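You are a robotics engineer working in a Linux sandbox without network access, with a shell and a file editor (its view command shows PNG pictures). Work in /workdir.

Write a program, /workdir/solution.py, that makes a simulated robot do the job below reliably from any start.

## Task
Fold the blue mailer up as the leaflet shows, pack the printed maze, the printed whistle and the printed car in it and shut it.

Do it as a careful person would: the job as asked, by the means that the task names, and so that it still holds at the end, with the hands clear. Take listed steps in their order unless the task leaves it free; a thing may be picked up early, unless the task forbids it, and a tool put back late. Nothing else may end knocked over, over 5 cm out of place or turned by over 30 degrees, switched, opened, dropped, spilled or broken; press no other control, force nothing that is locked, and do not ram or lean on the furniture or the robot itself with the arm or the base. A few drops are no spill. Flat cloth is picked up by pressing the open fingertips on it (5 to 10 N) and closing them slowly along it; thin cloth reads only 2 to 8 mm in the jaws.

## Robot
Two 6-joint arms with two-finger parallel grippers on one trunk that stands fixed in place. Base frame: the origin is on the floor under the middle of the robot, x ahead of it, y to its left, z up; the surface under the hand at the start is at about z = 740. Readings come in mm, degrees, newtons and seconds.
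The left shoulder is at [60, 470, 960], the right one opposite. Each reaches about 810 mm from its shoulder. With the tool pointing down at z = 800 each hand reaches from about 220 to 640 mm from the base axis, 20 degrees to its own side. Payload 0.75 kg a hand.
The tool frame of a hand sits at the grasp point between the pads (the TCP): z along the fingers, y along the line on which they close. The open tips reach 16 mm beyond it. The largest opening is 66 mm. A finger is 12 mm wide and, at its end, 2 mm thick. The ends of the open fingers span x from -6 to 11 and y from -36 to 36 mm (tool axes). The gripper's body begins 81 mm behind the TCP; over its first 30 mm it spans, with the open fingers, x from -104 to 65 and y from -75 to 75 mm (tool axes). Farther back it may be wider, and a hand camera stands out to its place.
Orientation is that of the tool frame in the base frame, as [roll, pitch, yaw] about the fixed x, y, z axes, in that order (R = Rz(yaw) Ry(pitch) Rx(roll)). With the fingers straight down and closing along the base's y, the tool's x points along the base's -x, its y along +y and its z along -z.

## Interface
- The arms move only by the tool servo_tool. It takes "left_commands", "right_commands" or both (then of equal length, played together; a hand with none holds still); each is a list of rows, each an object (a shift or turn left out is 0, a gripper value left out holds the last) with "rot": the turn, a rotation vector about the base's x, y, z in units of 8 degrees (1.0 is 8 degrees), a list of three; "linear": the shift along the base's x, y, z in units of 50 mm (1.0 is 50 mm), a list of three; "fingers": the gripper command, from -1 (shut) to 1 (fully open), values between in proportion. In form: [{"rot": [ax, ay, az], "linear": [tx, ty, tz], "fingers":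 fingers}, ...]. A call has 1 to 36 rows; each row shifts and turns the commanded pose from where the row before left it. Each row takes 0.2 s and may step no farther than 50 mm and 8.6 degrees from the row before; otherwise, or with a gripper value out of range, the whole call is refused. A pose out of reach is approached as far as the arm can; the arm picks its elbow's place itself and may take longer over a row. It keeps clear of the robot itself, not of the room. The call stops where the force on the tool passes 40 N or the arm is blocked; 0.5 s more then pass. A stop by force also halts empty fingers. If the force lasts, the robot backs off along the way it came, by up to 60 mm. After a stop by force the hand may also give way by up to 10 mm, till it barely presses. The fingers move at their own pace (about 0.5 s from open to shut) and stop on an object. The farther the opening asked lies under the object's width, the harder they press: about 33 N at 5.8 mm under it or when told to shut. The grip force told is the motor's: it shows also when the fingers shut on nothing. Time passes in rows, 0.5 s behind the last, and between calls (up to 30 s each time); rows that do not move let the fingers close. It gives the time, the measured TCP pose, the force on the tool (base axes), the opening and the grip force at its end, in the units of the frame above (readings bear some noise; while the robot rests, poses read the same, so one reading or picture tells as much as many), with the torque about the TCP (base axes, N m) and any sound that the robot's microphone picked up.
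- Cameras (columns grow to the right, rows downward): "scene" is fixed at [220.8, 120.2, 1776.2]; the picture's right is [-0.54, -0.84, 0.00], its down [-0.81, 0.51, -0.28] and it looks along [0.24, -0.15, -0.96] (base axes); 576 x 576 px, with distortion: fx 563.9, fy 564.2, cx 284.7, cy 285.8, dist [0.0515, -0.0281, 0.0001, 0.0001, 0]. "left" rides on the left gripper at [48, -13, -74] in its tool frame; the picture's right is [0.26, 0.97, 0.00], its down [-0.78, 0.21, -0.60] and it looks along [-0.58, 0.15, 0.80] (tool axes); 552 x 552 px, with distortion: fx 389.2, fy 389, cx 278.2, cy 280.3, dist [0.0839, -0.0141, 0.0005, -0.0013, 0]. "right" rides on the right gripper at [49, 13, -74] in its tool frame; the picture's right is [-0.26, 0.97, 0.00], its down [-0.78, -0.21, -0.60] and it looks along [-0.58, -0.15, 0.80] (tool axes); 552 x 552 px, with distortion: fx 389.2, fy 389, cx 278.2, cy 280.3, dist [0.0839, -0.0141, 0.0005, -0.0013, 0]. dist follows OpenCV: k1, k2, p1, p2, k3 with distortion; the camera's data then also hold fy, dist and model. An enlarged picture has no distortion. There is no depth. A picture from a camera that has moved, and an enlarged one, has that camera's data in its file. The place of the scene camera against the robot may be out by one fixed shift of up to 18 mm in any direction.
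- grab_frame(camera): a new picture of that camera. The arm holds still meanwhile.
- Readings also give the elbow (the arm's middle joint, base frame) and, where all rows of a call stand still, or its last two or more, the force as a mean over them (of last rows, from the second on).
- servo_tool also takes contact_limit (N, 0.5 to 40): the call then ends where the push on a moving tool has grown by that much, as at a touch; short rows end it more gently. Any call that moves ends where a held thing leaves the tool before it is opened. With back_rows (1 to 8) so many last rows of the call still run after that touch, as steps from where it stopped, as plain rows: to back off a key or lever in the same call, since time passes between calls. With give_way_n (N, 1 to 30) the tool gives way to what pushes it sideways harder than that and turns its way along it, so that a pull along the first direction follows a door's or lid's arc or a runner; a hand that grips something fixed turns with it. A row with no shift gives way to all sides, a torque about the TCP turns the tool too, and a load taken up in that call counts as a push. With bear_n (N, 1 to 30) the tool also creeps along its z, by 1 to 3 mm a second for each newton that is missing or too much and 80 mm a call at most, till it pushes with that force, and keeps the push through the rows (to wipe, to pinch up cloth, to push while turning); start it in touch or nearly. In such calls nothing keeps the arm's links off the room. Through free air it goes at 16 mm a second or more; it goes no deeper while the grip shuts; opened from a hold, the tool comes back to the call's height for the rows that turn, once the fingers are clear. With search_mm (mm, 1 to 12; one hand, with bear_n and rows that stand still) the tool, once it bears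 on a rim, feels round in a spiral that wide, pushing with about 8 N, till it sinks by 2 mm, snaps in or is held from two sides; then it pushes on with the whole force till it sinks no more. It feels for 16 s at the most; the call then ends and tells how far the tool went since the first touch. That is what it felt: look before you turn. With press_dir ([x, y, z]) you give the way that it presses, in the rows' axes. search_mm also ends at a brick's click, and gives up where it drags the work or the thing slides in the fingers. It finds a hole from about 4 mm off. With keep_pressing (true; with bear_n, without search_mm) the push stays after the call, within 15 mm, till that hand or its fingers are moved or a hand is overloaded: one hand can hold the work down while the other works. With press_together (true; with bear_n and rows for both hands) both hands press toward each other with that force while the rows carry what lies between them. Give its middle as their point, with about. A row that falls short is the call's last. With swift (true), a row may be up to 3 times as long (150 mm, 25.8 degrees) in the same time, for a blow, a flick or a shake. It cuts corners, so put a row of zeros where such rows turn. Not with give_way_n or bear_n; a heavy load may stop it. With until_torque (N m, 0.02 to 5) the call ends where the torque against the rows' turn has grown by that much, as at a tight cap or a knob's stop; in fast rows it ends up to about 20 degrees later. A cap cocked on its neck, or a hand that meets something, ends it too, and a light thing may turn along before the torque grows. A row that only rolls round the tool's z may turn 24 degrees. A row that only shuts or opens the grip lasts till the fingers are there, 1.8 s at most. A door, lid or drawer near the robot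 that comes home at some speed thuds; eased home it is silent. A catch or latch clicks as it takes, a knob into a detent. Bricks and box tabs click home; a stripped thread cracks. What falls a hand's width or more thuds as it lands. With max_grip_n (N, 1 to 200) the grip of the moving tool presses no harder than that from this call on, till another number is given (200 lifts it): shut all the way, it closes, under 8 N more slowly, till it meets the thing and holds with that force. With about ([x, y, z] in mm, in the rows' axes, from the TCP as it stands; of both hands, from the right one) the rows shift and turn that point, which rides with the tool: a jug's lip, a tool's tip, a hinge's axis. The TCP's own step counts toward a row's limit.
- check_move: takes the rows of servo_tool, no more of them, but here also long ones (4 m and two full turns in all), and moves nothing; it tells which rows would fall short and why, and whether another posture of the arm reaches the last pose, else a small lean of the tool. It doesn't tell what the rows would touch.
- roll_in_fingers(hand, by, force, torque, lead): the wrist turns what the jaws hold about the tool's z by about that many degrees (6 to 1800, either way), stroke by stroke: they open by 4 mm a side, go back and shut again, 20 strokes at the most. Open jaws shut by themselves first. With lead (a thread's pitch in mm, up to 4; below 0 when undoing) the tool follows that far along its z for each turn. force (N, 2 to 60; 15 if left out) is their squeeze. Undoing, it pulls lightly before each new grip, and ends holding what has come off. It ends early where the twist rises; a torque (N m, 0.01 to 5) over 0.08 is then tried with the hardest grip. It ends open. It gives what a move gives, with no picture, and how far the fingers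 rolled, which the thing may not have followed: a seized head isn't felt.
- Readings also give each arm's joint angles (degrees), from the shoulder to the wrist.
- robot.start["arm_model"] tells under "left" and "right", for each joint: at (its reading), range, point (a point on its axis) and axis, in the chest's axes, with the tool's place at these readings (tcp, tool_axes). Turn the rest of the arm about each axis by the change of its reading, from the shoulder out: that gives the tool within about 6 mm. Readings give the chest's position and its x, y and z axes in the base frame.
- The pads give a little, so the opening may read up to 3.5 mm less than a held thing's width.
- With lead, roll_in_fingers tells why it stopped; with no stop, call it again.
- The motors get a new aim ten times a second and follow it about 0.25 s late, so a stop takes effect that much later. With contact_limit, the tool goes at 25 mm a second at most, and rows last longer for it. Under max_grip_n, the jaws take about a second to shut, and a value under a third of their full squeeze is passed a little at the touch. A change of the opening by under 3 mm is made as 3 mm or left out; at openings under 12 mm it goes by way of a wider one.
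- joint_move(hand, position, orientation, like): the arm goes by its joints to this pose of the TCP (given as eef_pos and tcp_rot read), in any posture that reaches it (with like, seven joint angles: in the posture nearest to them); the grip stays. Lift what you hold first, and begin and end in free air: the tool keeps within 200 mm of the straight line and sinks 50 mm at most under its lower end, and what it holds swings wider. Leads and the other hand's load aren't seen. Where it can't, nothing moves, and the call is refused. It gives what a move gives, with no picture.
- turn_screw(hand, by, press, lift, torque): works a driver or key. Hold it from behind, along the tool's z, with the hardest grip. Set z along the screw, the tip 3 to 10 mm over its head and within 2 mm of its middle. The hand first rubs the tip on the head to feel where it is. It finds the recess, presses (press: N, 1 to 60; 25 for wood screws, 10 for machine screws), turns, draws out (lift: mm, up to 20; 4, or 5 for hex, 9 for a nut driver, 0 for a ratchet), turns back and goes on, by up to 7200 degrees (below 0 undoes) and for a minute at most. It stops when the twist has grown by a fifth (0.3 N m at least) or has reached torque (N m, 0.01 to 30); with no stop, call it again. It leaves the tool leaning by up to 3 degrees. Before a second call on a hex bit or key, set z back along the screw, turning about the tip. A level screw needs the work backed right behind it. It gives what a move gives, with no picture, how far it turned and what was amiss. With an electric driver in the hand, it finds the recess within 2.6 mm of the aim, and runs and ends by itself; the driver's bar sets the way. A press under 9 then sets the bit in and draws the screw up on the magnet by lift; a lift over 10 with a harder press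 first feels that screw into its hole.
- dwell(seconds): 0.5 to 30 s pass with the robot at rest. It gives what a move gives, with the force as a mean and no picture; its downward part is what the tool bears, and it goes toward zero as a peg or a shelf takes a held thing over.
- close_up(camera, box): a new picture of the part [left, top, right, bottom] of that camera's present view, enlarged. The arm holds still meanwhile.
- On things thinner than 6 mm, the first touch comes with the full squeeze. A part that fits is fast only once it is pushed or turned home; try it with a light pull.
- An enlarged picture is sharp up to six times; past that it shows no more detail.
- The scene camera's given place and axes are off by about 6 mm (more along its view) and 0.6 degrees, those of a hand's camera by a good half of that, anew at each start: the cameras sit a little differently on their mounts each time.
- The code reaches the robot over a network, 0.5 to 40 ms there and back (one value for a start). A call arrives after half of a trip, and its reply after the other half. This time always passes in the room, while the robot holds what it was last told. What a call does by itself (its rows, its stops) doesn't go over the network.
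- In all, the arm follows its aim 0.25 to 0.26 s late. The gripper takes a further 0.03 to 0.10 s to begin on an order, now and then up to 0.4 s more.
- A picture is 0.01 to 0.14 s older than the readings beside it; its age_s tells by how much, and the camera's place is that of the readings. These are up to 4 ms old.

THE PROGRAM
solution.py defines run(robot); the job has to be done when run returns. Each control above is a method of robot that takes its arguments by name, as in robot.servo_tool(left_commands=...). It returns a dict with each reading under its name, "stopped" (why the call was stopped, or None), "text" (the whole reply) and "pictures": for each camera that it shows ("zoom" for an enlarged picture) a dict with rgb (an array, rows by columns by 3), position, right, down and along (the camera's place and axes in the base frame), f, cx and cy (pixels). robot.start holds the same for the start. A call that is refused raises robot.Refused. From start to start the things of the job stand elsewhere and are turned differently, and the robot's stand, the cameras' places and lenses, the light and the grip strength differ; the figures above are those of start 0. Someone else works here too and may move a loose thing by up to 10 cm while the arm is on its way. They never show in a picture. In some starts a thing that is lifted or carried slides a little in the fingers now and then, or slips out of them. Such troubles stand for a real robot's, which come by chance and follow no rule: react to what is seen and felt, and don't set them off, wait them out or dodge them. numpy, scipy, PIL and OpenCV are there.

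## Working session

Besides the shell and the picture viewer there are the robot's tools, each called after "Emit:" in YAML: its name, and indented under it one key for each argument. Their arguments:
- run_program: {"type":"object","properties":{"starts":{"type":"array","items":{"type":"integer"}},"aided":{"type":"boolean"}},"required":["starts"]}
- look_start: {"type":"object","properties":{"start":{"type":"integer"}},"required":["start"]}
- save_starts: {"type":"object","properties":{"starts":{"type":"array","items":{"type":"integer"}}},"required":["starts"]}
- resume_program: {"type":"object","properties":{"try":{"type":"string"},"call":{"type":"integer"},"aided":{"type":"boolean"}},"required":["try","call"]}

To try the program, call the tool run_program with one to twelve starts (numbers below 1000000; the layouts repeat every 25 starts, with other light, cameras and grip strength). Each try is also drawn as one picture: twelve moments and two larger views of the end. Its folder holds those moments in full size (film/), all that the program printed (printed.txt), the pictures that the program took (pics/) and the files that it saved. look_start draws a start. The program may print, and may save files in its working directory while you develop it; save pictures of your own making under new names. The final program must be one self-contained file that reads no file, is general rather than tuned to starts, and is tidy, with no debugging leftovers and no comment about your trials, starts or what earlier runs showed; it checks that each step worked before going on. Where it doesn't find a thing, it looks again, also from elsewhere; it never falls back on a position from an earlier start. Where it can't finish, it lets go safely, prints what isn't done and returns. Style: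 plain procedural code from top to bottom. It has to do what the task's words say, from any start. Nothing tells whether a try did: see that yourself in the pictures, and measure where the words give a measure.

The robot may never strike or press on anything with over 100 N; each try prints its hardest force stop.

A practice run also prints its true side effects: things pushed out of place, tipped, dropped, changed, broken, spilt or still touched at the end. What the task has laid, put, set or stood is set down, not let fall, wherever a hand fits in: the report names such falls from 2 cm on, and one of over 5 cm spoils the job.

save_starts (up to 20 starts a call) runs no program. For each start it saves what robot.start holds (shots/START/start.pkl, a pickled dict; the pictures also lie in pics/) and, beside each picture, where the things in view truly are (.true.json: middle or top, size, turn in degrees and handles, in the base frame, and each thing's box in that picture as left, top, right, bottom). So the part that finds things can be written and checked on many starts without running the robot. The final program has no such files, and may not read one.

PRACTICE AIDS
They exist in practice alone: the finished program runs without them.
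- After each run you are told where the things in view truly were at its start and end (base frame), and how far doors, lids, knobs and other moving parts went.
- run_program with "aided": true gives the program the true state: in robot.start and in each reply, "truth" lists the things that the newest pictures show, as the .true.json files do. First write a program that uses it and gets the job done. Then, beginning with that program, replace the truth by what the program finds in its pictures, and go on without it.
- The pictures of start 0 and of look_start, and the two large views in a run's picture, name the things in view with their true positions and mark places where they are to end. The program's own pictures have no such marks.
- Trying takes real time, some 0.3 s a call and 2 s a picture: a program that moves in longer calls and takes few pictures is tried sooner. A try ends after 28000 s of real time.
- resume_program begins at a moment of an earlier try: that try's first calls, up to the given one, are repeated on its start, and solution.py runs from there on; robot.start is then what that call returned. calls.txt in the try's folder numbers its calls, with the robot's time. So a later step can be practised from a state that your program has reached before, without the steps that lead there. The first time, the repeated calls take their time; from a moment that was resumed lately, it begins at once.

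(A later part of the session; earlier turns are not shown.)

```bash
cd /workdir && cat src/1_model.py src/2_motion.py
```

```text
"""Fold the blue mailer as the leaflet shows, pack the three printed toys in it and shut it.

Units are mm, degrees and newtons. Poses are 4x4 matrices; a hand's pose is that of the point
midway between its fingertips. The box frame lies on the table under the middle of the mailer's
floor, with u toward the lid and v to the left. A hand's own coordinates (u, w, z) mirror v so
that w points to that hand's side.
"""
import re
from types import SimpleNamespace

import cv2
import numpy as np
from numpy.linalg import inv, norm
from scipy.ndimage import map_coordinates
from scipy.optimize import least_squares
from scipy.spatial import cKDTree
from scipy.spatial.transform import Rotation

S = SimpleNamespace()  # all that is known about the robot and the job; run() fills it
U, V, Z = np.eye(3)
SIDE = {'left': 1, 'right': -1}
OTHER = {'left': 'right', 'right': 'left'}
TABLE = 740.0
CARD = 3.0
OPEN = 66.0


class Setback(Exception):
    """A move could not be made; the step may be tried again."""


class GiveUp(Exception):
    """The job cannot go on."""


# ---------------------------------------------------------------- geometry

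def sin(angle):
    return np.sin(np.radians(angle))


def cos(angle):
    return np.cos(np.radians(angle))


def bearing(vector):
    return np.degrees(np.arctan2(vector[1], vector[0]))


def unit(vector):
    return np.asarray(vector, float) / (norm(vector, axis=-1, keepdims=True) + 1e-12)


def turn(vector):
    """Rotation matrix of a rotation vector in degrees."""
    return cv2.Rodrigues(np.radians(np.asarray(vector, float)))[0]


def turn_vector(matrix):
    return Rotation.from_matrix(matrix).as_rotvec(degrees=True)


def axes(z, x):
    """Orientation with the given z axis and its x axis as near to x as can be."""
    z = unit(z)
    x = unit(x - z * np.dot(x, z))
    return np.stack([x, np.cross(z, x), z], 1)


def pose(rotation, position):
    matrix = np.eye(4)
    matrix[:3, :3], matrix[:3, 3] = rotation, position
    return matrix


def shift(vector):
    return pose(np.eye(3), vector)


def flat_pose(x, y, yaw, z=TABLE):
    return pose(turn(yaw * Z), [x, y, z])


def small_pose(values):
    return pose(turn(values[3:6]), values[:3])


def apply(frame, points):
    return np.asarray(points, float) @ frame[:3, :3].T + frame[:3, 3]


def up(frame, height):
    return shift(height * Z) @ frame


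def back(frame, distance):
    return frame @ shift(-distance * Z)


def gap(a, b):
    """Distance and angle between two poses."""
    cosine = (np.sum(a[:3, :3] * b[:3, :3]) - 1) / 2
    return norm(a[:3, 3] - b[:3, 3]), np.degrees(np.arccos(np.clip(cosine, -1, 1)))


def blend(a, b, share):
    rotation = turn(share * turn_vector(b[:3, :3] @ a[:3, :3].T)) @ a[:3, :3]
    return pose(rotation, a[:3, 3] + share * (b[:3, 3] - a[:3, 3]))


def sweep(start, end, step):
    """Values after start up to end, no more than step apart."""
    return np.linspace(start, end, int(abs(end - start) / step) + 2)[1:]


# ---------------------------------------------------------------- the mailer as hinged panels

WALL_U, WALL_W, HEIGHT = 59.0, 93.2, 65.0  # hinges of the walls, and their height
EAR_W, WING_W, LID_U, TUCK_U = 89.8, 82.2, 124.0, 238.6
EAR = [(62.2, 89.8), (62.2, 141.5), (66, 145.5), (106.5, 145.5), (120.5, 120.5), (122.8, 89.8)]
WING = [(126.7, 82.2), (128.5, 90), (139, 109), (149, 120), (166, 132), (176, 138.7), (213.5, 138.7), (233, 82.2)]
SLOT = [(19.4, 84.6), (44.3, 84.6), (44.3, 89.5), (19.4, 89.5)]


def ring(corners, flip_u=1, flip_v=1):
    """Mirrored polygon, counter-clockwise."""
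    corners = np.array(corners, float) * [flip_u, flip_v]
    return corners if cv2.contourArea(corners.astype(np.float32), True) > 0 else corners[::-1]


def both_halves(half):
    return ring(half + [(u, -v) for u, v in half[::-1]])


def list_panels():
    """name: (parent, point on the hinge, hinge axis, outline in the flat blank)"""
    panels = {
        'floor': (None, None, None, both_halves([(-59, 93.2), (59, 93.2)])),
        'front': ('floor', -WALL_U * U, V,
                  both_halves([(-59, 89.8), (-124, 89.8), (-124, 11), (-116.2, 7.8), (-113, 1)])),
        'back': ('floor', WALL_U * U, -V, both_halves([(59, 89.8), (124, 89.8)])),
        'lid': ('back', LID_U * U, -V, both_halves([(124, 82.2), (238.6, 82.2)])),
        'tuck': ('lid', TUCK_U * U, -V, both_halves([(238.6, 78), (277, 78), (288, 75), (296, 67), (299, 56)])),
    }
    for side, s in SIDE.items():
        for name, parent, hinge, outline, flip_u in (
                ('outer', 'floor', WALL_W, [(-60.6, 93.2), (60.6, 93.2), (60.6, 158.4), (-60.6, 158.4)], 1),
                ('top', side + ' outer', 158.4, [(-56.6, 158.4), (56.6, 158.4), (56.6, 164.9), (-56.6, 164.9)], 1),
                ('inner', side + ' top', 164.9, [(-56.5, 164.9), (56.5, 164.9), (53.5, 229.3), (-53.5, 229.3)], 1),
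                ('front ear', 'front', EAR_W, EAR, -1), ('back ear', 'back', EAR_W, EAR, 1),
                ('wing', 'lid', WING_W, WING, 1)):
            panels[side + ' ' + name] = (parent, s * hinge * V, s * U, ring(outline, flip_u, s))
    return panels


PANELS = list_panels()
NAMES = list(PANELS)
SLOTS = [ring(SLOT, a, b)[::-1] for a in (1, -1) for b in (1, -1)]
MAP_ORIGIN = np.array([130, 240])


def draw_blank():
    """Number of the panel at each half millimetre of the flat blank; -1 beside it."""
    picture = np.full((960, 870), -1, np.int16)
    for number, outline in [(k, PANELS[name][3]) for k, name in enumerate(NAMES)] + [(-1, slot) for slot in SLOTS]:
        cv2.fillPoly(picture, [np.round((outline + MAP_ORIGIN) * 2).astype(np.int32)], number)
    return picture


BLANK = draw_blank()


def panel_at(points):
    cells = np.clip((points[..., :2] + MAP_ORIGIN) * 2 + 0.5, 0, [869, 959]).astype(int)
    return BLANK[cells[..., 1], cells[..., 0]]


def sample_outlines():
    """Points along all panel edges: their panel, place, outward normal and whether the edge is a cut."""
    rows = []
    for number, name in enumerate(NAMES):
        for outline in [PANELS[name][3]] + (SLOTS if name == 'floor' else []):
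            for a, b in zip(outline, np.roll(outline, -1, 0)):
                count, along = int(norm(b - a) / 5), unit(b - a)
                rows += [[number, *(a + (i + 0.5) / count * (b - a)), 0, along[1], -along[0], 0] for i in range(count)]
    rows = np.array(rows)
    points, normals = rows[:, 1:4], rows[:, 4:]
    return rows[:, 0].astype(int), points, normals, panel_at(points + normals) < 0


EDGE_PANEL, EDGE_POINT, EDGE_NORMAL, EDGE_CUT = sample_outlines()


def panel_frames(box, angles):
    """For each panel, the pose that takes it from the flat blank to where it is."""
    frames = {'floor': up(box, CARD / 2)}
    for name in NAMES[1:]:
        parent, point, axis, _ = PANELS[name]
        rotation = turn(axis * angles[name])
        frames[name] = frames[parent] @ pose(rotation, point - rotation @ point)
    return np.array(list(frames.values()))


def panel_frame(name, changes=None):
    """A panel's pose in the box frame, with some fold angles changed."""
    return panel_frames(np.eye(4), {**S.angles, **(changes or {})})[NAMES.index(name)]


def carried_by(name):
    """The panel and all that hang on it."""
    return [name] + [n for child in NAMES if PANELS[child][0] == name for n in carried_by(child)]


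def card_cloud():
    """Points all over the mailer as it stands."""
    grid = np.mgrid[-124:300:4, -230:231:4, 0:1].reshape(3, -1).T
    grid = grid[panel_at(grid) >= 0]
    points, owner = np.r_[grid, EDGE_POINT], np.r_[panel_at(grid), EDGE_PANEL]
    return place_points(panel_frames(S.box, S.angles), owner, points)


def place_points(frames, owner, points, directions=False):
    turned = np.einsum('nij,nj->ni', frames[owner, :3, :3], points)
    return turned if directions else turned + frames[owner, :3, 3]


# ---------------------------------------------------------------- arms

UPPER_ARM, ELBOW_BEND, FOREARM, WRIST_TO_TIP, TCP_TO_TIP = 305.94, 11.31, 300.0, 216.0, 16.0
JOINT_LOW = np.array([-175, -104, 2, -175, 12, -175])  # the wrist stays bent one way, clear of its singularity
JOINT_HIGH = np.array([175, 70, 178, 175, 126, 175])
JOINT_PLAY = np.array([0.2, 0.62, 0.38, 0.2, 0.3, 0.27])  # degrees by which friction holds an unloaded joint back
JOINT_SAG = np.array([0, 0.18, 0.08, 0.55, 0, 0])  # degrees for each N m of the arm's weight
JOINT_STIFFNESS = np.array([1.9, 4.2, 4.0, 0.6, 1.3, 0.3])  # N m for each degree


def shoulder(hand):
    return np.array([60, 470.0 * SIDE[hand], 960])


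def chain(hand, q):
    """Pose of the fingertips, and the points and axes of the six joints."""
    s, base = SIDE[hand], shoulder(hand)
    waist = turn(-s * q[0] * Z)
    elbow = base + UPPER_ARM * (waist @ turn((q[1] + ELBOW_BEND) * V))[:, 2]
    forearm = waist @ turn((q[1] + q[2]) * V)
    wrist = elbow + FOREARM * forearm[:, 2]
    rolled = forearm @ turn(-s * q[3] * Z)
    tool = rolled @ turn(q[4] * V) @ turn(-s * q[5] * Z)
    return (pose(tool, wrist + WRIST_TO_TIP * tool[:, 2]), np.array([base, base, elbow, wrist, wrist, wrist]),
            np.array([-s * Z, waist[:, 1], waist[:, 1], -s * forearm[:, 2], rolled[:, 1], -s * tool[:, 2]]))


def forward(hand, q):
    return chain(hand, q)[0]


def inverse(hand, tips):
    """Joint angles for a pose of the fingertips, or for the nearest that the arm stretches to."""
    s = SIDE[hand]
    wrist = tips[:3, 3] - WRIST_TO_TIP * tips[:3, 2] - shoulder(hand)
    reach = np.clip(norm(wrist), 20, UPPER_ARM + FOREARM - 0.5)
    at_shoulder = np.degrees(np.arccos((UPPER_ARM ** 2 + reach ** 2 - FOREARM ** 2) / (2 * UPPER_ARM * reach)))
    at_wrist = np.degrees(np.arccos((FOREARM ** 2 + reach ** 2 - UPPER_ARM ** 2) / (2 * FOREARM * reach)))
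    slope = bearing([wrist[2], norm(wrist[:2])])
    rest = (turn(bearing(wrist) * Z) @ turn((slope + at_wrist) * V)).T @ tips[:3, :3]
    return np.array([-s * bearing(wrist), slope - at_shoulder - ELBOW_BEND, at_wrist + at_shoulder + ELBOW_BEND,
                     -s * bearing(rest[:2, 2]), bearing([rest[2, 2], norm(rest[:2, 2])]),
                     -s * bearing([-rest[2, 0], rest[2, 1]])])


def reachable(hand, tips, margin=0):
    q = inverse(hand, tips)
    stretch = norm(tips[:3, 3] - WRIST_TO_TIP * tips[:3, 2] - shoulder(hand))
    return (stretch < UPPER_ARM + FOREARM - 0.5 - margin
            and (q > JOINT_LOW + margin).all() and (q < JOINT_HIGH - margin).all())


def give(hand, q, push):
    """How far each joint yields to the arm's weight and to pushing with the fingertips."""
    tips, points, spin = chain(hand, q)
    weight = np.cross(spin, apply(tips, -106 * Z) - points)[:, 2]
    weight[1] += np.cross(spin[1], points[2] + points[3] / 2 - 1.5 * points[1])[2]
    weight[2] += np.cross(spin[2], (points[3] - points[2]) / 2)[2]
    return (JOINT_SAG * 8.83 * weight + np.cross(spin, tips[:3, 3] - points) @ push / JOINT_STIFFNESS) / 1000


def read_pose(hand):
    rotation = Rotation.from_euler('xyz', S.reading[hand + '_tcp_rot'], degrees=True).as_matrix()
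    return back(pose(rotation, S.reading[hand + '_eef_pos']), -TCP_TO_TIP)


def true_pose(hand):
    return forward(hand, inverse(hand, read_pose(hand)) + S.offsets[hand])


def opening(hand):
    return S.reading[hand + '_width']


def call(control, **arguments):
    try:
        reply = getattr(S.robot, control)(**arguments)
    except S.robot.Refused as refusal:
        raise Setback(str(refusal))
    if 'left_eef_pos' in reply:
        S.reading = {key: value for key, value in reply.items() if key != 'pictures'}
    S.clicks += str(reply.get('heard', '')).count('click')
    return reply


def dwell(seconds):
    call('dwell', seconds=seconds)


def jump(hand, tips):
    """Go by the robot's own planner; this also makes the commanded pose known."""
    q = inverse(hand, tips) - S.offsets[hand]
    tcp = back(forward(hand, q), TCP_TO_TIP)
    call('joint_move', hand=hand, position=tcp[:3, 3].tolist(), like=np.insert(q, 2, 0).tolist(),
         orientation=Rotation.from_matrix(tcp[:3, :3]).as_euler('xyz', degrees=True).tolist())
    S.command[hand], S.goal[hand], S.drift[hand], S.trail[hand] = tcp, true_pose(hand), np.zeros(6), []
    S.unsure.discard(hand)


def straight_way(start, stops, step):
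    way = []
    for stop in stops:
        distance, angle = gap(start, stop)
        count = max(1, int(np.ceil(max(distance / step, angle / 6) - 1e-3)))
        way += [blend(start, stop, (i + 1) / count) for i in range(count)]
        start = stop
    return way


def joint_way(hand, start, stops):
    way, q = [], inverse(hand, start)
    for stop in stops:
        change = inverse(hand, stop) - q
        poses = [forward(hand, q + share * change) for share in np.linspace(0, 1, 9)]
        distance, angle = 8 * np.max([gap(a, b) for a, b in zip(poses, poses[1:])], 0)
        count = int(max(distance / 35, angle / 7, abs(change).max() / 10)) + 1
        way += [forward(hand, q + (i + 1) / count * change) for i in range(count)]
        q = q + change
    return way


def servo_rows(hand, way, widths, push):
    """Rows that make the soft arm follow the way; each aims ahead by what the joints will yield."""
    rows, q = [], inverse(hand, S.goal[hand])
    for tips, width in zip(way, widths):
        q, before = inverse(hand, tips), q
        S.drift[hand] = np.clip(S.drift[hand] + (q - before) / 0.08, -1, 1)
        S.push[hand] = push(tips) if callable(push) else push
        friction = (JOINT_PLAY + 0.45 * abs(give(hand, q, 0 * Z))) * S.drift[hand]
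        aim = q - S.offsets[hand] + friction + give(hand, q, S.push[hand])
        last, command = S.command[hand], back(forward(hand, aim), TCP_TO_TIP)
        distance, angle = gap(last, command)
        command = blend(last, command, 1 / max(1, distance / 49, angle / 8.4))
        rows.append({'linear': ((command[:3, 3] - last[:3, 3]) / 50).tolist(),
                     'rot': (turn_vector(command[:3, :3] @ last[:3, :3].T) / 8).tolist()})
        if width is not None:
            rows[-1]['fingers'] = float(2 * width / OPEN - 1)
        S.command[hand], S.goal[hand] = command, tips
        S.trail[hand].append(tips)
    return rows


def play(ways, jaws=None, pushes=None, **options):
    """Run one pose a row with one hand or both. jaws: the opening, one for all rows or one for each."""
    for hand, way in ways.items():
        if not all(reachable(hand, tips) for tips in way):
            raise Setback('out of reach')
    count, pushes = max(len(way) for way in ways.values()), dict(pushes or {})
    ways = {hand: way + way[-1:] * (count - len(way)) for hand, way in ways.items()}
    widths = jaws if isinstance(jaws, list) else [jaws] * count
    working, first = list(ways), 0
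    while first < count:
        part = slice(first, first + 36)
        rows = {hand + '_commands': servo_rows(hand, way[part], widths[part] if hand in working else [None] * 36,
                                               pushes.get(hand, 0 * Z)) for hand, way in ways.items()}
        stopped = call('servo_tool', **rows, **options)['stopped']
        if not stopped:
            first += 36
            continue
        for hand in SIDE:  # a stop drops the commands of both hands
            q = inverse(hand, read_pose(hand))
            S.command[hand] = back(forward(hand, q + 0.75 * give(hand, q, 0 * Z)), TCP_TO_TIP)
            S.unsure.add(hand)
        row = re.search(r'row (\d+).*left the tool', stopped)
        if not row:
            S.goal = {hand: true_pose(hand) for hand in SIDE}
            raise Setback(stopped)
        first = min(first + int(row.group(1)), count - 1)  # card slipping between the fingers is no reason to halt
        for hand in set(SIDE) - set(ways):
            ways[hand], pushes[hand] = [S.goal[hand]] * count, S.push.get(hand, 0 * Z)


def go(hand, stops, step=15, jaws=None, push=0 * Z, **options):
    """Move through the stops on straight lines, step mm a row."""
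    play({hand: straight_way(S.goal[hand], stops, step)}, jaws, {hand: push}, **options)


def stay(hand, rows=2, **options):
    go(hand, [S.goal[hand]] * rows, **options)


def held_back(hand, direction):
    """How far the hand has stayed behind its goal along a direction, as when it touches something."""
    return (S.goal[hand][:3, 3] - true_pose(hand)[:3, 3]) @ direction


# ---------------------------------------------------------------- free ways

def loft(sections, step):
    """Surface points of a body given by sections (distance behind the fingertips, x from, x to, y from, y to)."""
    points = []
    for a, b in zip(sections, sections[1:]):
        layers = np.linspace(a, b, int((b[0] - a[0]) / step) + 2)
        for number, (depth, x0, x1, y0, y1) in enumerate(layers):
            points += [(x, y, -depth) for x in np.linspace(x0, x1, int((x1 - x0) / step) + 2)
                       for y in np.linspace(y0, y1, int((y1 - y0) / step) + 2)
                       if number in (0, len(layers) - 1) or x in (x0, x1) or y in (y0, y1)]
    return np.array(points)


def block(near, far, *section):
    return loft([(near, *section), (far, *section)], 10)


FINGER = loft([(0, -5, 6, 0, 2), (50, -24, 15, 5, 24), (72, -32, 25, 7, 26.5), (90, -25, 20, 5, 27)], 6)
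HAND_BODY = np.r_[block(90, 118, -22, 18, -77, 77), block(118, 216, -30, 28, -32, 32),
                  block(110, 157, -120, -65, -25, 25), block(118, 150, -65, -22, -20, 20)]
HAND_CAMERA = np.r_[block(84, 110, 37, 61, -12, 12), block(98, 108, 18, 37, -4, 4)]
TUBE = np.array([(30 * cos(a), 30 * sin(a), length) for a in range(0, 360, 36) for length in range(-25, 300, 20)])
CLUTTER_TOP = TABLE + 22
TRUNK_FRONT, TRUNK_MIDDLE, TRUNK_HALF = 175, 860, 30
LEAFLET_X = 615


def arm_cloud(hand, tips, width):
    """Points all over a hand and its forearm; without the fingers if width is None."""
    finger = FINGER[:0] if width is None else FINGER + width / 2 * V
    points = chain(hand, inverse(hand, tips))[1]
    return np.r_[apply(tips, np.r_[finger, finger * [1, -1, 1], HAND_BODY, HAND_CAMERA - 13 * SIDE[hand] * V]),
                 apply(pose(axes(points[2] - points[3], V + Z), points[3]), TUBE)]


def obstacles(hand):
    other = OTHER[hand]
    return cKDTree(np.r_[card_cloud(), arm_cloud(other, S.goal[other], opening(other))])


def clearance(hand, tips, width, tree, far=0):
    """Room between the arm and the mailer, the other arm, the trunk, the leaflet and the things on the table.

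    far: the x of a toy that the hand is after; the table is known to be free that far out.
    """
    if not reachable(hand, tips):
        return -100
    points = arm_cloud(hand, tips, width)
    x, z = points[:, 0], points[:, 2]
    trunk = np.hypot(np.maximum(x - TRUNK_FRONT, 0), np.maximum(abs(z - TRUNK_MIDDLE) - TRUNK_HALF, 0))
    leaflet = max(LEAFLET_X, far + 40) - x + (z - TABLE) / 5
    return min(tree.query(points, distance_upper_bound=40)[0].min(), trunk.min(), leaflet.min(), z.min() - CLUTTER_TOP, 40)


DETOURS = [(0, 0, 0), (0, 60, 40), (-50, 60, 60), (0, 130, 70), (-50, 140, 100), (0, 200, 100), (-100, 260, 60)]


def fly(hand, target, jaws=None, far=0):
    """Go through free air, by a detour to the hand's own side if need be."""
    tree, start = obstacles(hand), S.goal[hand]
    width = max(opening(hand), jaws or 0)
    wanted = min(24, *(clearance(hand, tips, width, tree, far) - 2 for tips in (start, target)))
    detours = [shift(np.multiply(detour, [1, SIDE[hand], 1])) for detour in DETOURS]
    best, best_way = min(5, max(wanted - 4, -10)), None
    for i, j in sorted(np.ndindex(len(detours), len(detours)), key=sum):
        stops = [detours[i] @ start] * (i > 0) + [detours[j] @ target] * (j > 0) + [target]
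        if not all(reachable(hand, stop) for stop in stops):
            continue
        way, room = joint_way(hand, start, stops), 40
        for tips in way:
            room = min(room, clearance(hand, tips, width, tree, far))
            if room <= best:
                break
        if room > best:
            best, best_way = room, way
            if room >= wanted:
                break
    if best_way is None:
        raise Setback('no free way')
    play({hand: best_way}, jaws)
    if gap(true_pose(hand), target)[0] > 8:  # the robot has shifted the command to keep clear of itself
        jump(hand, target)
    S.trail[hand] = [target]


def tilt(hand, out, near, yaw):
    """Orientation of a hand that leans to its own side by out and toward the robot by near.

    At yaw 0 its camera faces the robot, at 90 its own side, at 180 the far side of the table.
    """
    s = SIDE[hand]
    return turn([-s * out, -near, 0]) @ axes(-Z, np.array([cos(yaw), -s * sin(yaw), 0]))


def at(hand, place, leaning):
    """Pose from a hand's own box coordinates (u, w, z) and its (out, near, yaw)."""
    return S.box @ pose(tilt(hand, *leaning), np.multiply(place, [1, SIDE[hand], 1]))


def finger_at(tips, side, width=OPEN):
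    """The pose that puts the finger on the given side of the hand where the middle of the tips was."""
    return tips @ shift(-np.sign(tips[:3, 1] @ side) * width / 2 * V)


def rest_pose(hand):
    return pose(tilt(hand, 0, 0, 180), [360, 340 * SIDE[hand], 930])


def fly_out(hand, target, jaws=None):
    """Fly to a pose well clear of everything; there the commanded pose is made known again if a stop has lost it."""
    fly(hand, target, jaws)
    if hand in S.unsure:
        jump(hand, target)


def park(hand):
    if gap(S.goal[hand], rest_pose(hand))[0] > 40 or hand in S.unsure:
        fly_out(hand, rest_pose(hand))


def retreat(hand):
    """Leave the work back along the way that led into it."""
    trail, S.trail[hand] = S.trail[hand], []
    if len(trail) > 1:
        nearest = int(np.argmin([sum(gap(S.goal[hand], tips)) for tips in trail]))
        go(hand, trail[nearest::-1], 20)
    S.trail[hand] = []
    if S.holder == hand:
        S.holder = None
```

```bash
cd /workdir && cat src/3_vision.py
```

```text
# ---------------------------------------------------------------- seeing the mailer

def camera_pose(picture):
    return pose(np.stack([picture['right'], picture['down'], picture['along']], 1), picture['position'])


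def make_view(picture, camera):
    """A picture with its camera's pose, its tone (0 on wood, 1 on blue card) and a mask of the grey robot."""
    rgb = cv2.GaussianBlur(picture['rgb'].astype(np.float32), (0, 0), 0.7)
    blueness = (rgb[..., 2] - rgb[..., 0]) / (rgb[..., 2] + rgb[..., 0] + 12)
    card = np.median(np.r_[blueness[blueness > 0.15], [0.35] * 500])
    wood = np.median(np.r_[blueness[(blueness < -0.18) & (rgb[..., 0] > 90)], [-0.33] * 500])
    tone = np.clip((blueness - wood) / (card - wood), 0, 1)
    grey = ((tone > 0.17) & (tone < 0.62)).astype(np.uint8)
    robot = cv2.dilate(cv2.morphologyEx(grey, cv2.MORPH_OPEN, np.ones((9, 9))), np.ones((7, 7)))
    lens = np.array([[picture['f'], 0, picture['cx']], [0, picture.get('fy', picture['f']), picture['cy']], [0, 0, 1]])
    return SimpleNamespace(rgb=rgb, tone=tone, robot=robot, camera=camera, lens=lens,
                           dist=np.array(picture.get('dist', np.zeros(5)), float))


def hand_view(hand):
    picture = call('grab_frame', camera=hand)['pictures'][hand]
    q = inverse(hand, read_pose(hand))
    view = make_view(picture, forward(hand, q + S.offsets[hand] - S.slack[hand] * S.drift[hand]) @ S.mount[hand])
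    view.q, view.drift = q, S.drift[hand]
    return view


def scene_view():
    picture = call('grab_frame', camera='scene')['pictures']['scene']
    return make_view(picture, camera_pose(picture))


def project(view, points, camera=None):
    camera = view.camera if camera is None else camera
    local = (points - camera[:3, 3]) @ camera[:3, :3]
    xy = local[..., :2] / np.maximum(local[..., 2:], 1)
    square = np.minimum((xy ** 2).sum(-1, keepdims=True), 2)
    xy = xy * (1 + view.dist[0] * square + view.dist[1] * square ** 2) + (
        2 * xy * (xy @ view.dist[[3, 2]])[..., None] + square * view.dist[[3, 2]])
    return xy * view.lens.diagonal()[:2] + view.lens[:2, 2]


def sample(image, pixels, outside=0):
    return map_coordinates(image, [pixels[..., 1], pixels[..., 0]], order=1, cval=outside)


def distance_to_card(eye, points, frames):
    """How far from the eye the rays through the points first meet card."""
    origin = np.einsum('kj,kji->ki', eye - frames[:, :3, 3], frames[:, :3, :3])[:, None]
    rays = unit(points - eye) @ frames[:, :3, :3]
    length = -origin[..., 2] / (rays[..., 2] + 1e-9)
    met = (panel_at(origin + length[..., None] * rays) == np.arange(len(frames))[:, None]) & (length > 0)
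    return np.where(met, length, np.inf).min(0, initial=np.inf)


def visible_edges(view, frames, names=NAMES):
    """Where the picture should turn from blue to not blue: at the outline and beside the brown cut edges."""
    chosen = np.isin(EDGE_PANEL, [NAMES.index(name) for name in names])
    owner, eye = EDGE_PANEL[chosen], view.camera[:3, 3]
    middle = place_points(frames, owner, EDGE_POINT[chosen])
    outward = place_points(frames, owner, EDGE_NORMAL[chosen], True)
    to_eye, face = unit(eye - middle), frames[owner, :3, 2]
    side = np.sign((face * to_eye).sum(1))[:, None]
    across = np.cross(np.cross(face, outward), to_eye)
    weight, facing = norm(across, axis=1), (outward * to_eye).sum(1)
    across = unit(across) * np.sign((across * (outward * abs((face * to_eye).sum(1))[:, None]
                                               - side * face * facing[:, None])).sum(1))[:, None]
    near, far = middle + side * face * CARD / 2, middle - side * face * CARD / 2
    stripe = EDGE_CUT[chosen] & (facing > 0.35 * weight)
    inside = distance_to_card(eye, near - 2.5 * across, frames)
    beyond = distance_to_card(eye, np.where(facing[:, None] > 0, far, near) + 3 * across, frames)
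    reach = norm(eye - middle, axis=1)
    seen = (inside > reach - 4) & ((middle - eye) @ view.camera[:3, 2] > 40) & (weight > 0.3)
    use = np.r_[seen & np.isfinite(inside) & (stripe | np.isinf(beyond)),
                seen & stripe & np.isfinite(beyond) & (beyond > reach + 4)]
    points, across = np.r_[near, far][use], np.r_[across, -across][use]
    pixels = project(view, points)
    along = project(view, points + np.cross(across, unit(eye - points))) - pixels
    normals = unit(along[:, ::-1] * [1, -1])
    normals *= np.sign(((project(view, points + across) - pixels) * normals).sum(1))[:, None]
    local = np.r_[EDGE_POINT[chosen] + side * Z * CARD / 2, EDGE_POINT[chosen] - side * Z * CARD / 2][use]
    return SimpleNamespace(owner=np.r_[owner, owner][use], local=local, points=points, pixels=pixels,
                           normals=normals, weight=np.r_[weight, weight][use])


def edge_match(view, pixels, normals, slack):
    """For each expected edge, 1 if one is there within slack pixels, 0 if not; and whether it is in plain view."""
    blurred = view.__dict__.setdefault('blurred', {})
    if slack not in blurred:
        disc = cv2.getStructuringElement(cv2.MORPH_ELLIPSE, (2 * slack - 1, 2 * slack - 1))
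        blue = np.clip((view.tone - 0.5) / 0.3, 0, 1)
        blurred[slack] = [cv2.GaussianBlur(image, (0, 0), slack / 3) for image in (blue, 1 - cv2.erode(blue, disc))]
    blue, not_blue = blurred[slack]
    in_view = sample(view.robot, pixels, 1) == 0
    return sample(blue, pixels - slack * normals) * sample(not_blue, pixels) * in_view, in_view


def edge_score(view, edges, slack, pixels=None):
    match, in_view = edge_match(view, edges.pixels if pixels is None else pixels, edges.normals, slack)
    return (match - 0.25 * in_view) @ edges.weight


def slack_pixels(view, box, millimetres):
    return int(np.ceil(1 + millimetres * view.lens[0, 0] / norm(view.camera[:3, 3] - box[:3, 3])))


def search_place(views, box, angles, names, span, twist, step):
    """The box pose, up to span mm and twist degrees from the given one, whose edges fit the pictures best."""
    shifts = np.mgrid[-span:span + 1:step, -span:span + 1:step, 0:1].reshape(3, -1).T
    yaws = np.arange(-twist, twist + 0.1, step / 3)
    scores = np.zeros((len(yaws), len(shifts)))
    for view in views:
        edges = visible_edges(view, panel_frames(box, angles), names)
        every = slice(None, None, 1 + len(edges.points) * scores.size // 4000000)
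        edges = SimpleNamespace(**{key: value[every] for key, value in vars(edges).items()})
        for row, yaw in zip(scores, yaws):
            points = (edges.points - box[:3, 3]) @ turn(yaw * Z).T + box[:3, 3]
            row += edge_score(view, edges, slack_pixels(view, box, 0.8 * step), project(view, points + shifts[:, None]))
    row, column = np.unravel_index(scores.argmax(), scores.shape)
    return shift(shifts[column]) @ box @ flat_pose(0, 0, yaws[row], 0)


def search_angle(views, box, angles, name, low, high):
    """The fold angle between low and high whose edges fit the pictures best."""
    values = np.arange(low, high + 0.1, 1.5 if name in ('back', 'lid') else 2.5)
    scores = [sum(edge_score(view, visible_edges(view, frames), slack_pixels(view, box, 2.5)) for view in views)
              for frames in (panel_frames(box, {**angles, name: value}) for value in values)]
    return values[np.argmax(scores - 0.02 * abs(values - angles[name]))]


def locate_edges(image, pixels, normals, reach):
    """The steepest fall of the image along each normal: where it is and how steep."""
    steps = np.arange(-reach - 1, reach + 1.01, 0.25)
    profile = sample(image, pixels[:, None] + steps[:, None] * normals[:, None], np.nan)
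    fall = np.nan_to_num(profile[:, :-8] - profile[:, 8:])
    best = (fall * (1 - 0.3 * (steps[4:-4] / reach) ** 2)).argmax(1)
    inner = (best > 0) & (best < fall.shape[1] - 1)
    return pixels + steps[best + 4, None] * normals, fall[np.arange(len(best)), best] * inner


def measured_edges(view, frames, reach):
    """The expected edges that the picture shows, with the pixels at which it shows them."""
    edges = visible_edges(view, frames)
    edges.pixels, fall = locate_edges(view.tone, edges.pixels, edges.normals, reach)
    good = (fall > 0.22) & (sample(view.robot, edges.pixels, 1) == 0) & (
        sample(view.tone, edges.pixels - 2 * edges.normals) > 0.7)
    return SimpleNamespace(**{key: value[good] for key, value in vars(edges).items()})


def edge_errors(view, edges, points, camera=None):
    return ((project(view, points, camera) - edges.pixels) * edges.normals).sum(1) * edges.weight


def refine(views, box, angles):
    """Fit the box pose and all fold angles to the edges; each camera may be a little out of place."""
    first = np.array([angles[name] for name in NAMES[1:]])
    spread = np.r_[4, 4, 1.5, np.where(abs(first) < 4, 1.0, 3.0), [0.3] * 3 * len(views)]

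    def state(x):
        return box @ flat_pose(*x[:3], 0), dict(zip(NAMES[1:], first + x[3:len(NAMES) + 2]))

    def errors(x):
        frames = panel_frames(*state(x))
        return np.concatenate([edge_errors(view, edges, place_points(frames, edges.owner, edges.local) + misplaced)
                               for view, edges, misplaced in zip(views, found, x[len(NAMES) + 2:].reshape(-1, 3))])

    x = np.zeros(len(spread))
    for reach in (8, 5, 3):
        found = [measured_edges(view, panel_frames(*state(x)), reach) for view in views]
        x = least_squares(lambda x: np.r_[soften(errors(x), reach / 4) / 2, x / spread], x, max_nfev=8).x
    return state(x)


def soften(errors, scale):
    """Errors whose squares grow only slowly beyond scale, so that stray edges count little."""
    return np.sign(errors) * scale * np.sqrt(np.log1p((errors / scale) ** 2))


def fit_quality(views, box, angles, names=NAMES):
    """The share of the expected edges that the pictures show, and how many were expected."""
    shown = expected = 0
    for view in views:
        edges = visible_edges(view, panel_frames(box, angles), names)
        match, in_view = edge_match(view, edges.pixels, edges.normals, slack_pixels(view, box, 2))
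        shown, expected = shown + (match > 0.3).sum(), expected + in_view.sum()
    return shown / (expected + 5), expected


def track(views, ranges):
    """Update the box pose and the fold angles. ranges: panels that may have moved much, and between which angles."""
    moved = [n for name in ranges for n in carried_by(name)]
    steady = [name for name in NAMES if name not in moved]
    for searches in ([(12, 4, 3)], [(120, 32, 8), (9, 4, 3)]):
        box, angles = S.box, dict(S.angles)
        for search in searches:
            box = search_place(views, box, angles, steady, *search)
        for name, (low, high) in ranges.items():
            angles[name] = search_angle(views, box, angles, name, low, high)
        box, angles = refine(views, box, angles)
        share, expected = fit_quality(views, box, angles)
        if share > 0.6 and expected > 30:
            S.box, S.angles = box, angles
            return True
    return False


def view_pose(hand, target, leaning, distance):
    """The hand pose from which its camera sees the target above the fingers."""
    rotation = tilt(hand, *leaning)
    sight = apply(S.mount[hand], distance * unit([0, -0.22, 1]))
    return pose(rotation, target - rotation @ sight)


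WATCH = [(10, 0, 225), (35, 10, 200), (20, 20, 150), (60, 5, 85), (35, 5, 90), (70, 10, 140), (45, 20, 45), (15, 25, 0)]


def information(hand, tips, states, other_arm):
    """What a picture from this pose would tell about the small changes between the first state and the others."""
    view = SimpleNamespace(**{**vars(S.bare_view[hand]), 'camera': tips @ S.mount[hand]})
    edges = visible_edges(view, states[0])
    free = (sample(view.robot, edges.pixels, 1) == 0) & (cKDTree(project(view, other_arm)).query(edges.pixels)[0] > 20)
    slopes = np.array([edge_errors(view, edges, place_points(frames, edges.owner, edges.local)) * free
                       for frames in states[1:]])
    return slopes @ slopes.T


def choose_views(hand, names, distance):
    """The two hand poses that best show where the mailer is and how far the named panels are folded."""
    frames, tree, other = panel_frames(S.box, S.angles), obstacles(hand), OTHER[hand]
    states = [frames] + [panel_frames(S.box @ flat_pose(*change, 0), S.angles) for change in (U, V, Z / 2)] + [
        panel_frames(S.box, {**S.angles, name: S.angles[name] + 2}) for name in names]
    other_arm = arm_cloud(other, S.goal[other], opening(other))[::4]
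    middle = apply(S.box, [0, 30 * SIDE[hand], 30])
    targets = [middle] + [(middle + 3 * apply(frames[NAMES.index(name)], np.r_[PANELS[name][3].mean(0), 0])) / 4
                          for name in names[:2]]
    options = []
    for target in targets:
        for leaning in WATCH:
            for aside in (0, 40, 80, 130):
                tips = view_pose(hand, target + aside * SIDE[hand] * V, leaning, distance)
                if reachable(hand, tips, 6) and clearance(hand, tips, OPEN, tree) > 28:
                    options.append((tips, leaning, information(hand, tips, states, other_arm)))
                    break
    known = np.eye(len(states) - 1) / 10
    pairs = [(np.trace(inv(known + a[2] + b[2])) * (1 + gap(a[0], b[0])[1] / 200), a[0], b[0])
             for a in options for b in options if a[1] < b[1]]
    if not pairs:
        raise Setback('no view of the mailer')
    return sorted(min(pairs, key=lambda pair: pair[0])[1:], key=lambda tips: gap(S.goal[hand], tips)[1])


def look(hand, ranges=None):
    """See how the mailer stands, with one hand's camera from two places; if in doubt, look from elsewhere too."""
    views = []
    for distance in (300, 400):
        for tips in choose_views(hand, list(ranges or {}), distance):
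            fly_out(hand, tips, OPEN)
            views.append(hand_view(hand))
        if track(views, ranges or {}):
            return
    raise Setback('the mailer is not where it was')


# ---------------------------------------------------------------- calibration on the flat blank

FINGER_LINES = np.array([[(8.5, 1.1, -0.1), (14.5, 14.4, -30.1)], [(6.1, -0.1, -1.6), (-4.9, 0.1, -2.5)],
                         [(-0.5, -0.25, -0.3), (-11.1, 2.7, -30.3)]])  # the outline of a finger near its tip
FINGER_INWARD = np.array([(-1, 0, 0), (0, 1, -1), (1, 1, 0)])
CALIBRATION_VIEWS = [((0, 0, 180), 330), ((25, -15, 235), 250), ((45, 5, 170), 240), ((15, 15, 120), 330),
                     ((65, 0, 90), 250), ((30, 30, 45), 330), ((50, 15, 0), 250), ((10, 20, -10), 240)]


def find_blank():
    """Find the flat blank in the scene picture; failing that, from above with the hands too."""
    views = [scene_view()]
    for hand in (None, 'right', 'left'):
        if hand:
            jump(hand, view_pose(hand, np.array([340, 40 * SIDE[hand] - 60, TABLE]), (10, 0, 200), 480))
            views.append(hand_view(hand))
            jump(hand, rest_pose(hand))
        for view in views:
            for yaw in (0, -40, 40):
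                box = search_place([view], flat_pose(310, -100, yaw), S.angles, NAMES, 180, 24, 9)
                box = search_place([view], box, S.angles, NAMES, 9, 4, 3)
                fit = locate_camera(view, box)
                if fit and fit.share > 0.75 and fit.count > 150:
                    S.box = box
                    return
    raise GiveUp('the flat mailer was not found')


def locate_camera(view, box):
    """The camera's pose in the frame of the flat blank and its weight, or None if too little of the blank shows."""
    given, frames = view.camera, panel_frames(box, S.angles)
    x = np.zeros(6)
    for reach in (14, 8, 5, 3):
        edges = measured_edges(view, frames, reach)
        result = least_squares(lambda x: np.r_[
            soften(edge_errors(view, edges, edges.points, given @ small_pose(x)), reach / 4), x[:3] / 25, x[3:] / 6], x)
        x = result.x
        view.camera = given @ small_pose(x)
    share, expected = fit_quality([view], box, S.angles)
    found, view.camera = view.camera, given
    if share < 0.6 or expected < 40:
        return None
    spread = inv(result.jac.T @ result.jac) + np.diag([0.5] * 3 + [0.07] * 3) ** 2
    return SimpleNamespace(camera=inv(box) @ found, weight=np.linalg.cholesky(inv(spread)).T,
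                           share=share, count=len(edges.points))


def finger_edges(views, mount):
    """Points on the outline of the open fingers, and where the pictures show them."""
    view, colour = views[0], np.mean([abs(view.rgb[..., 2] - view.rgb[..., 0]) for view in views], 0)
    shares = np.linspace(0.15, 0.85, 8)[:, None, None]
    points = (FINGER_LINES[:, 0] + shares * (FINGER_LINES[:, 1] - FINGER_LINES[:, 0])).reshape(-1, 3) + OPEN / 2 * V
    points, along, inward = (np.r_[rows, rows * [1, -1, 1]] for rows in (
        points, np.tile(FINGER_LINES[:, 1] - FINGER_LINES[:, 0], (8, 1)), np.tile(FINGER_INWARD, (8, 1))))
    pixels = project(view, points, mount)
    normals = unit((project(view, points + along / 100, mount) - pixels)[:, ::-1] * [1, -1])
    normals *= np.sign(((project(view, points + inward / 10, mount) - pixels) * normals).sum(1))[:, None]
    pixels, fall = locate_edges(colour, pixels, normals, 14)
    return SimpleNamespace(points=points, pixels=pixels, normals=normals, weight=1.0 * (fall > 8))


def solve_calibration(sightings):
    """Joint offsets, joint slack, camera mounts and the blank's pose that explain all sightings together."""
    spread = np.r_[np.tile([3] * 6 + [0.03, 0.03, 0.08, 0.08, 0.08, 0.25] + [3.5, 3.5, 5, 0.4, 0.4, 0.4], 2), 20, 20, 3]
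    given, box, fingers = dict(S.mount), S.box, {}

    def errors(x):
        rows = [x / spread]
        to_box = inv(box @ flat_pose(*x[36:], 0))
        for hand, values in zip(SIDE, x[:36].reshape(2, 18)):
            mount = given[hand] @ small_pose(values[12:])
            for view, fit in sightings[hand]:
                error = inv(fit.camera) @ to_box @ forward(hand, view.q + values[:6] - values[6:12] * view.drift) @ mount
                rows.append(soften(fit.weight @ np.r_[error[:3, 3], turn_vector(error[:3, :3])], 3))
            if fingers:
                rows.append(soften(edge_errors(sightings[hand][0][0], fingers[hand], fingers[hand].points, mount), 2) / 3)
        return np.concatenate(rows)

    x = np.zeros(len(spread))
    for _ in range(3):
        x = least_squares(errors, x, x_scale=spread, max_nfev=25).x
        misfit = np.mean(abs(errors(x)[len(x):]))
        for hand, values in zip(SIDE, x[:36].reshape(2, 18)):
            S.offsets[hand], S.slack[hand], S.mount[hand] = values[:6], values[6:12], given[hand] @ small_pose(values[12:])
            fingers[hand] = finger_edges([view for view, _ in sightings[hand]], S.mount[hand])
    S.box = box @ flat_pose(*x[36:], 0)
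    return misfit


def sight_blank(hand, leaning, distance):
    """One calibration picture, from as near to the wanted place as the arm gets."""
    middle, tree = apply(S.box, 50 * U), obstacles(hand)
    for aside, ahead in sorted(((aside, ahead) for aside in range(40, 200, 20) for ahead in (0, 40, 80)), key=sum):
        tips = view_pose(hand, middle + [ahead, aside * SIDE[hand], 0], leaning, distance)
        if reachable(hand, tips, 8) and clearance(hand, tips, OPEN, tree) >= 40:
            fly(hand, tips, OPEN)
            view = hand_view(hand)
            box = search_place([view], S.box, S.angles, NAMES, 60, 12, 6)
            fit = locate_camera(view, box)
            return [(view, fit)] if fit else []
    return []


def calibrate():
    """The arms' readings are degrees off; find by how much from pictures of the blank, whose shape is known."""
    for _ in range(3):
        find_blank()
        sightings = {}
        for hand in SIDE:
            sightings[hand] = [sighting for view in CALIBRATION_VIEWS for sighting in sight_blank(hand, *view)]
            park(hand)
        if min(len(found) for found in sightings.values()) >= 5:
            misfit = solve_calibration(sightings)
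            for hand, found in sightings.items():
                S.goal[hand], view = true_pose(hand), found[0][0]
                S.bare_view[hand] = SimpleNamespace(lens=view.lens, dist=view.dist,
                                                    robot=np.min([view.robot for view, _ in found], 0))
            if misfit < 1.2:
                return
    raise GiveUp('the arms could not be calibrated')
```

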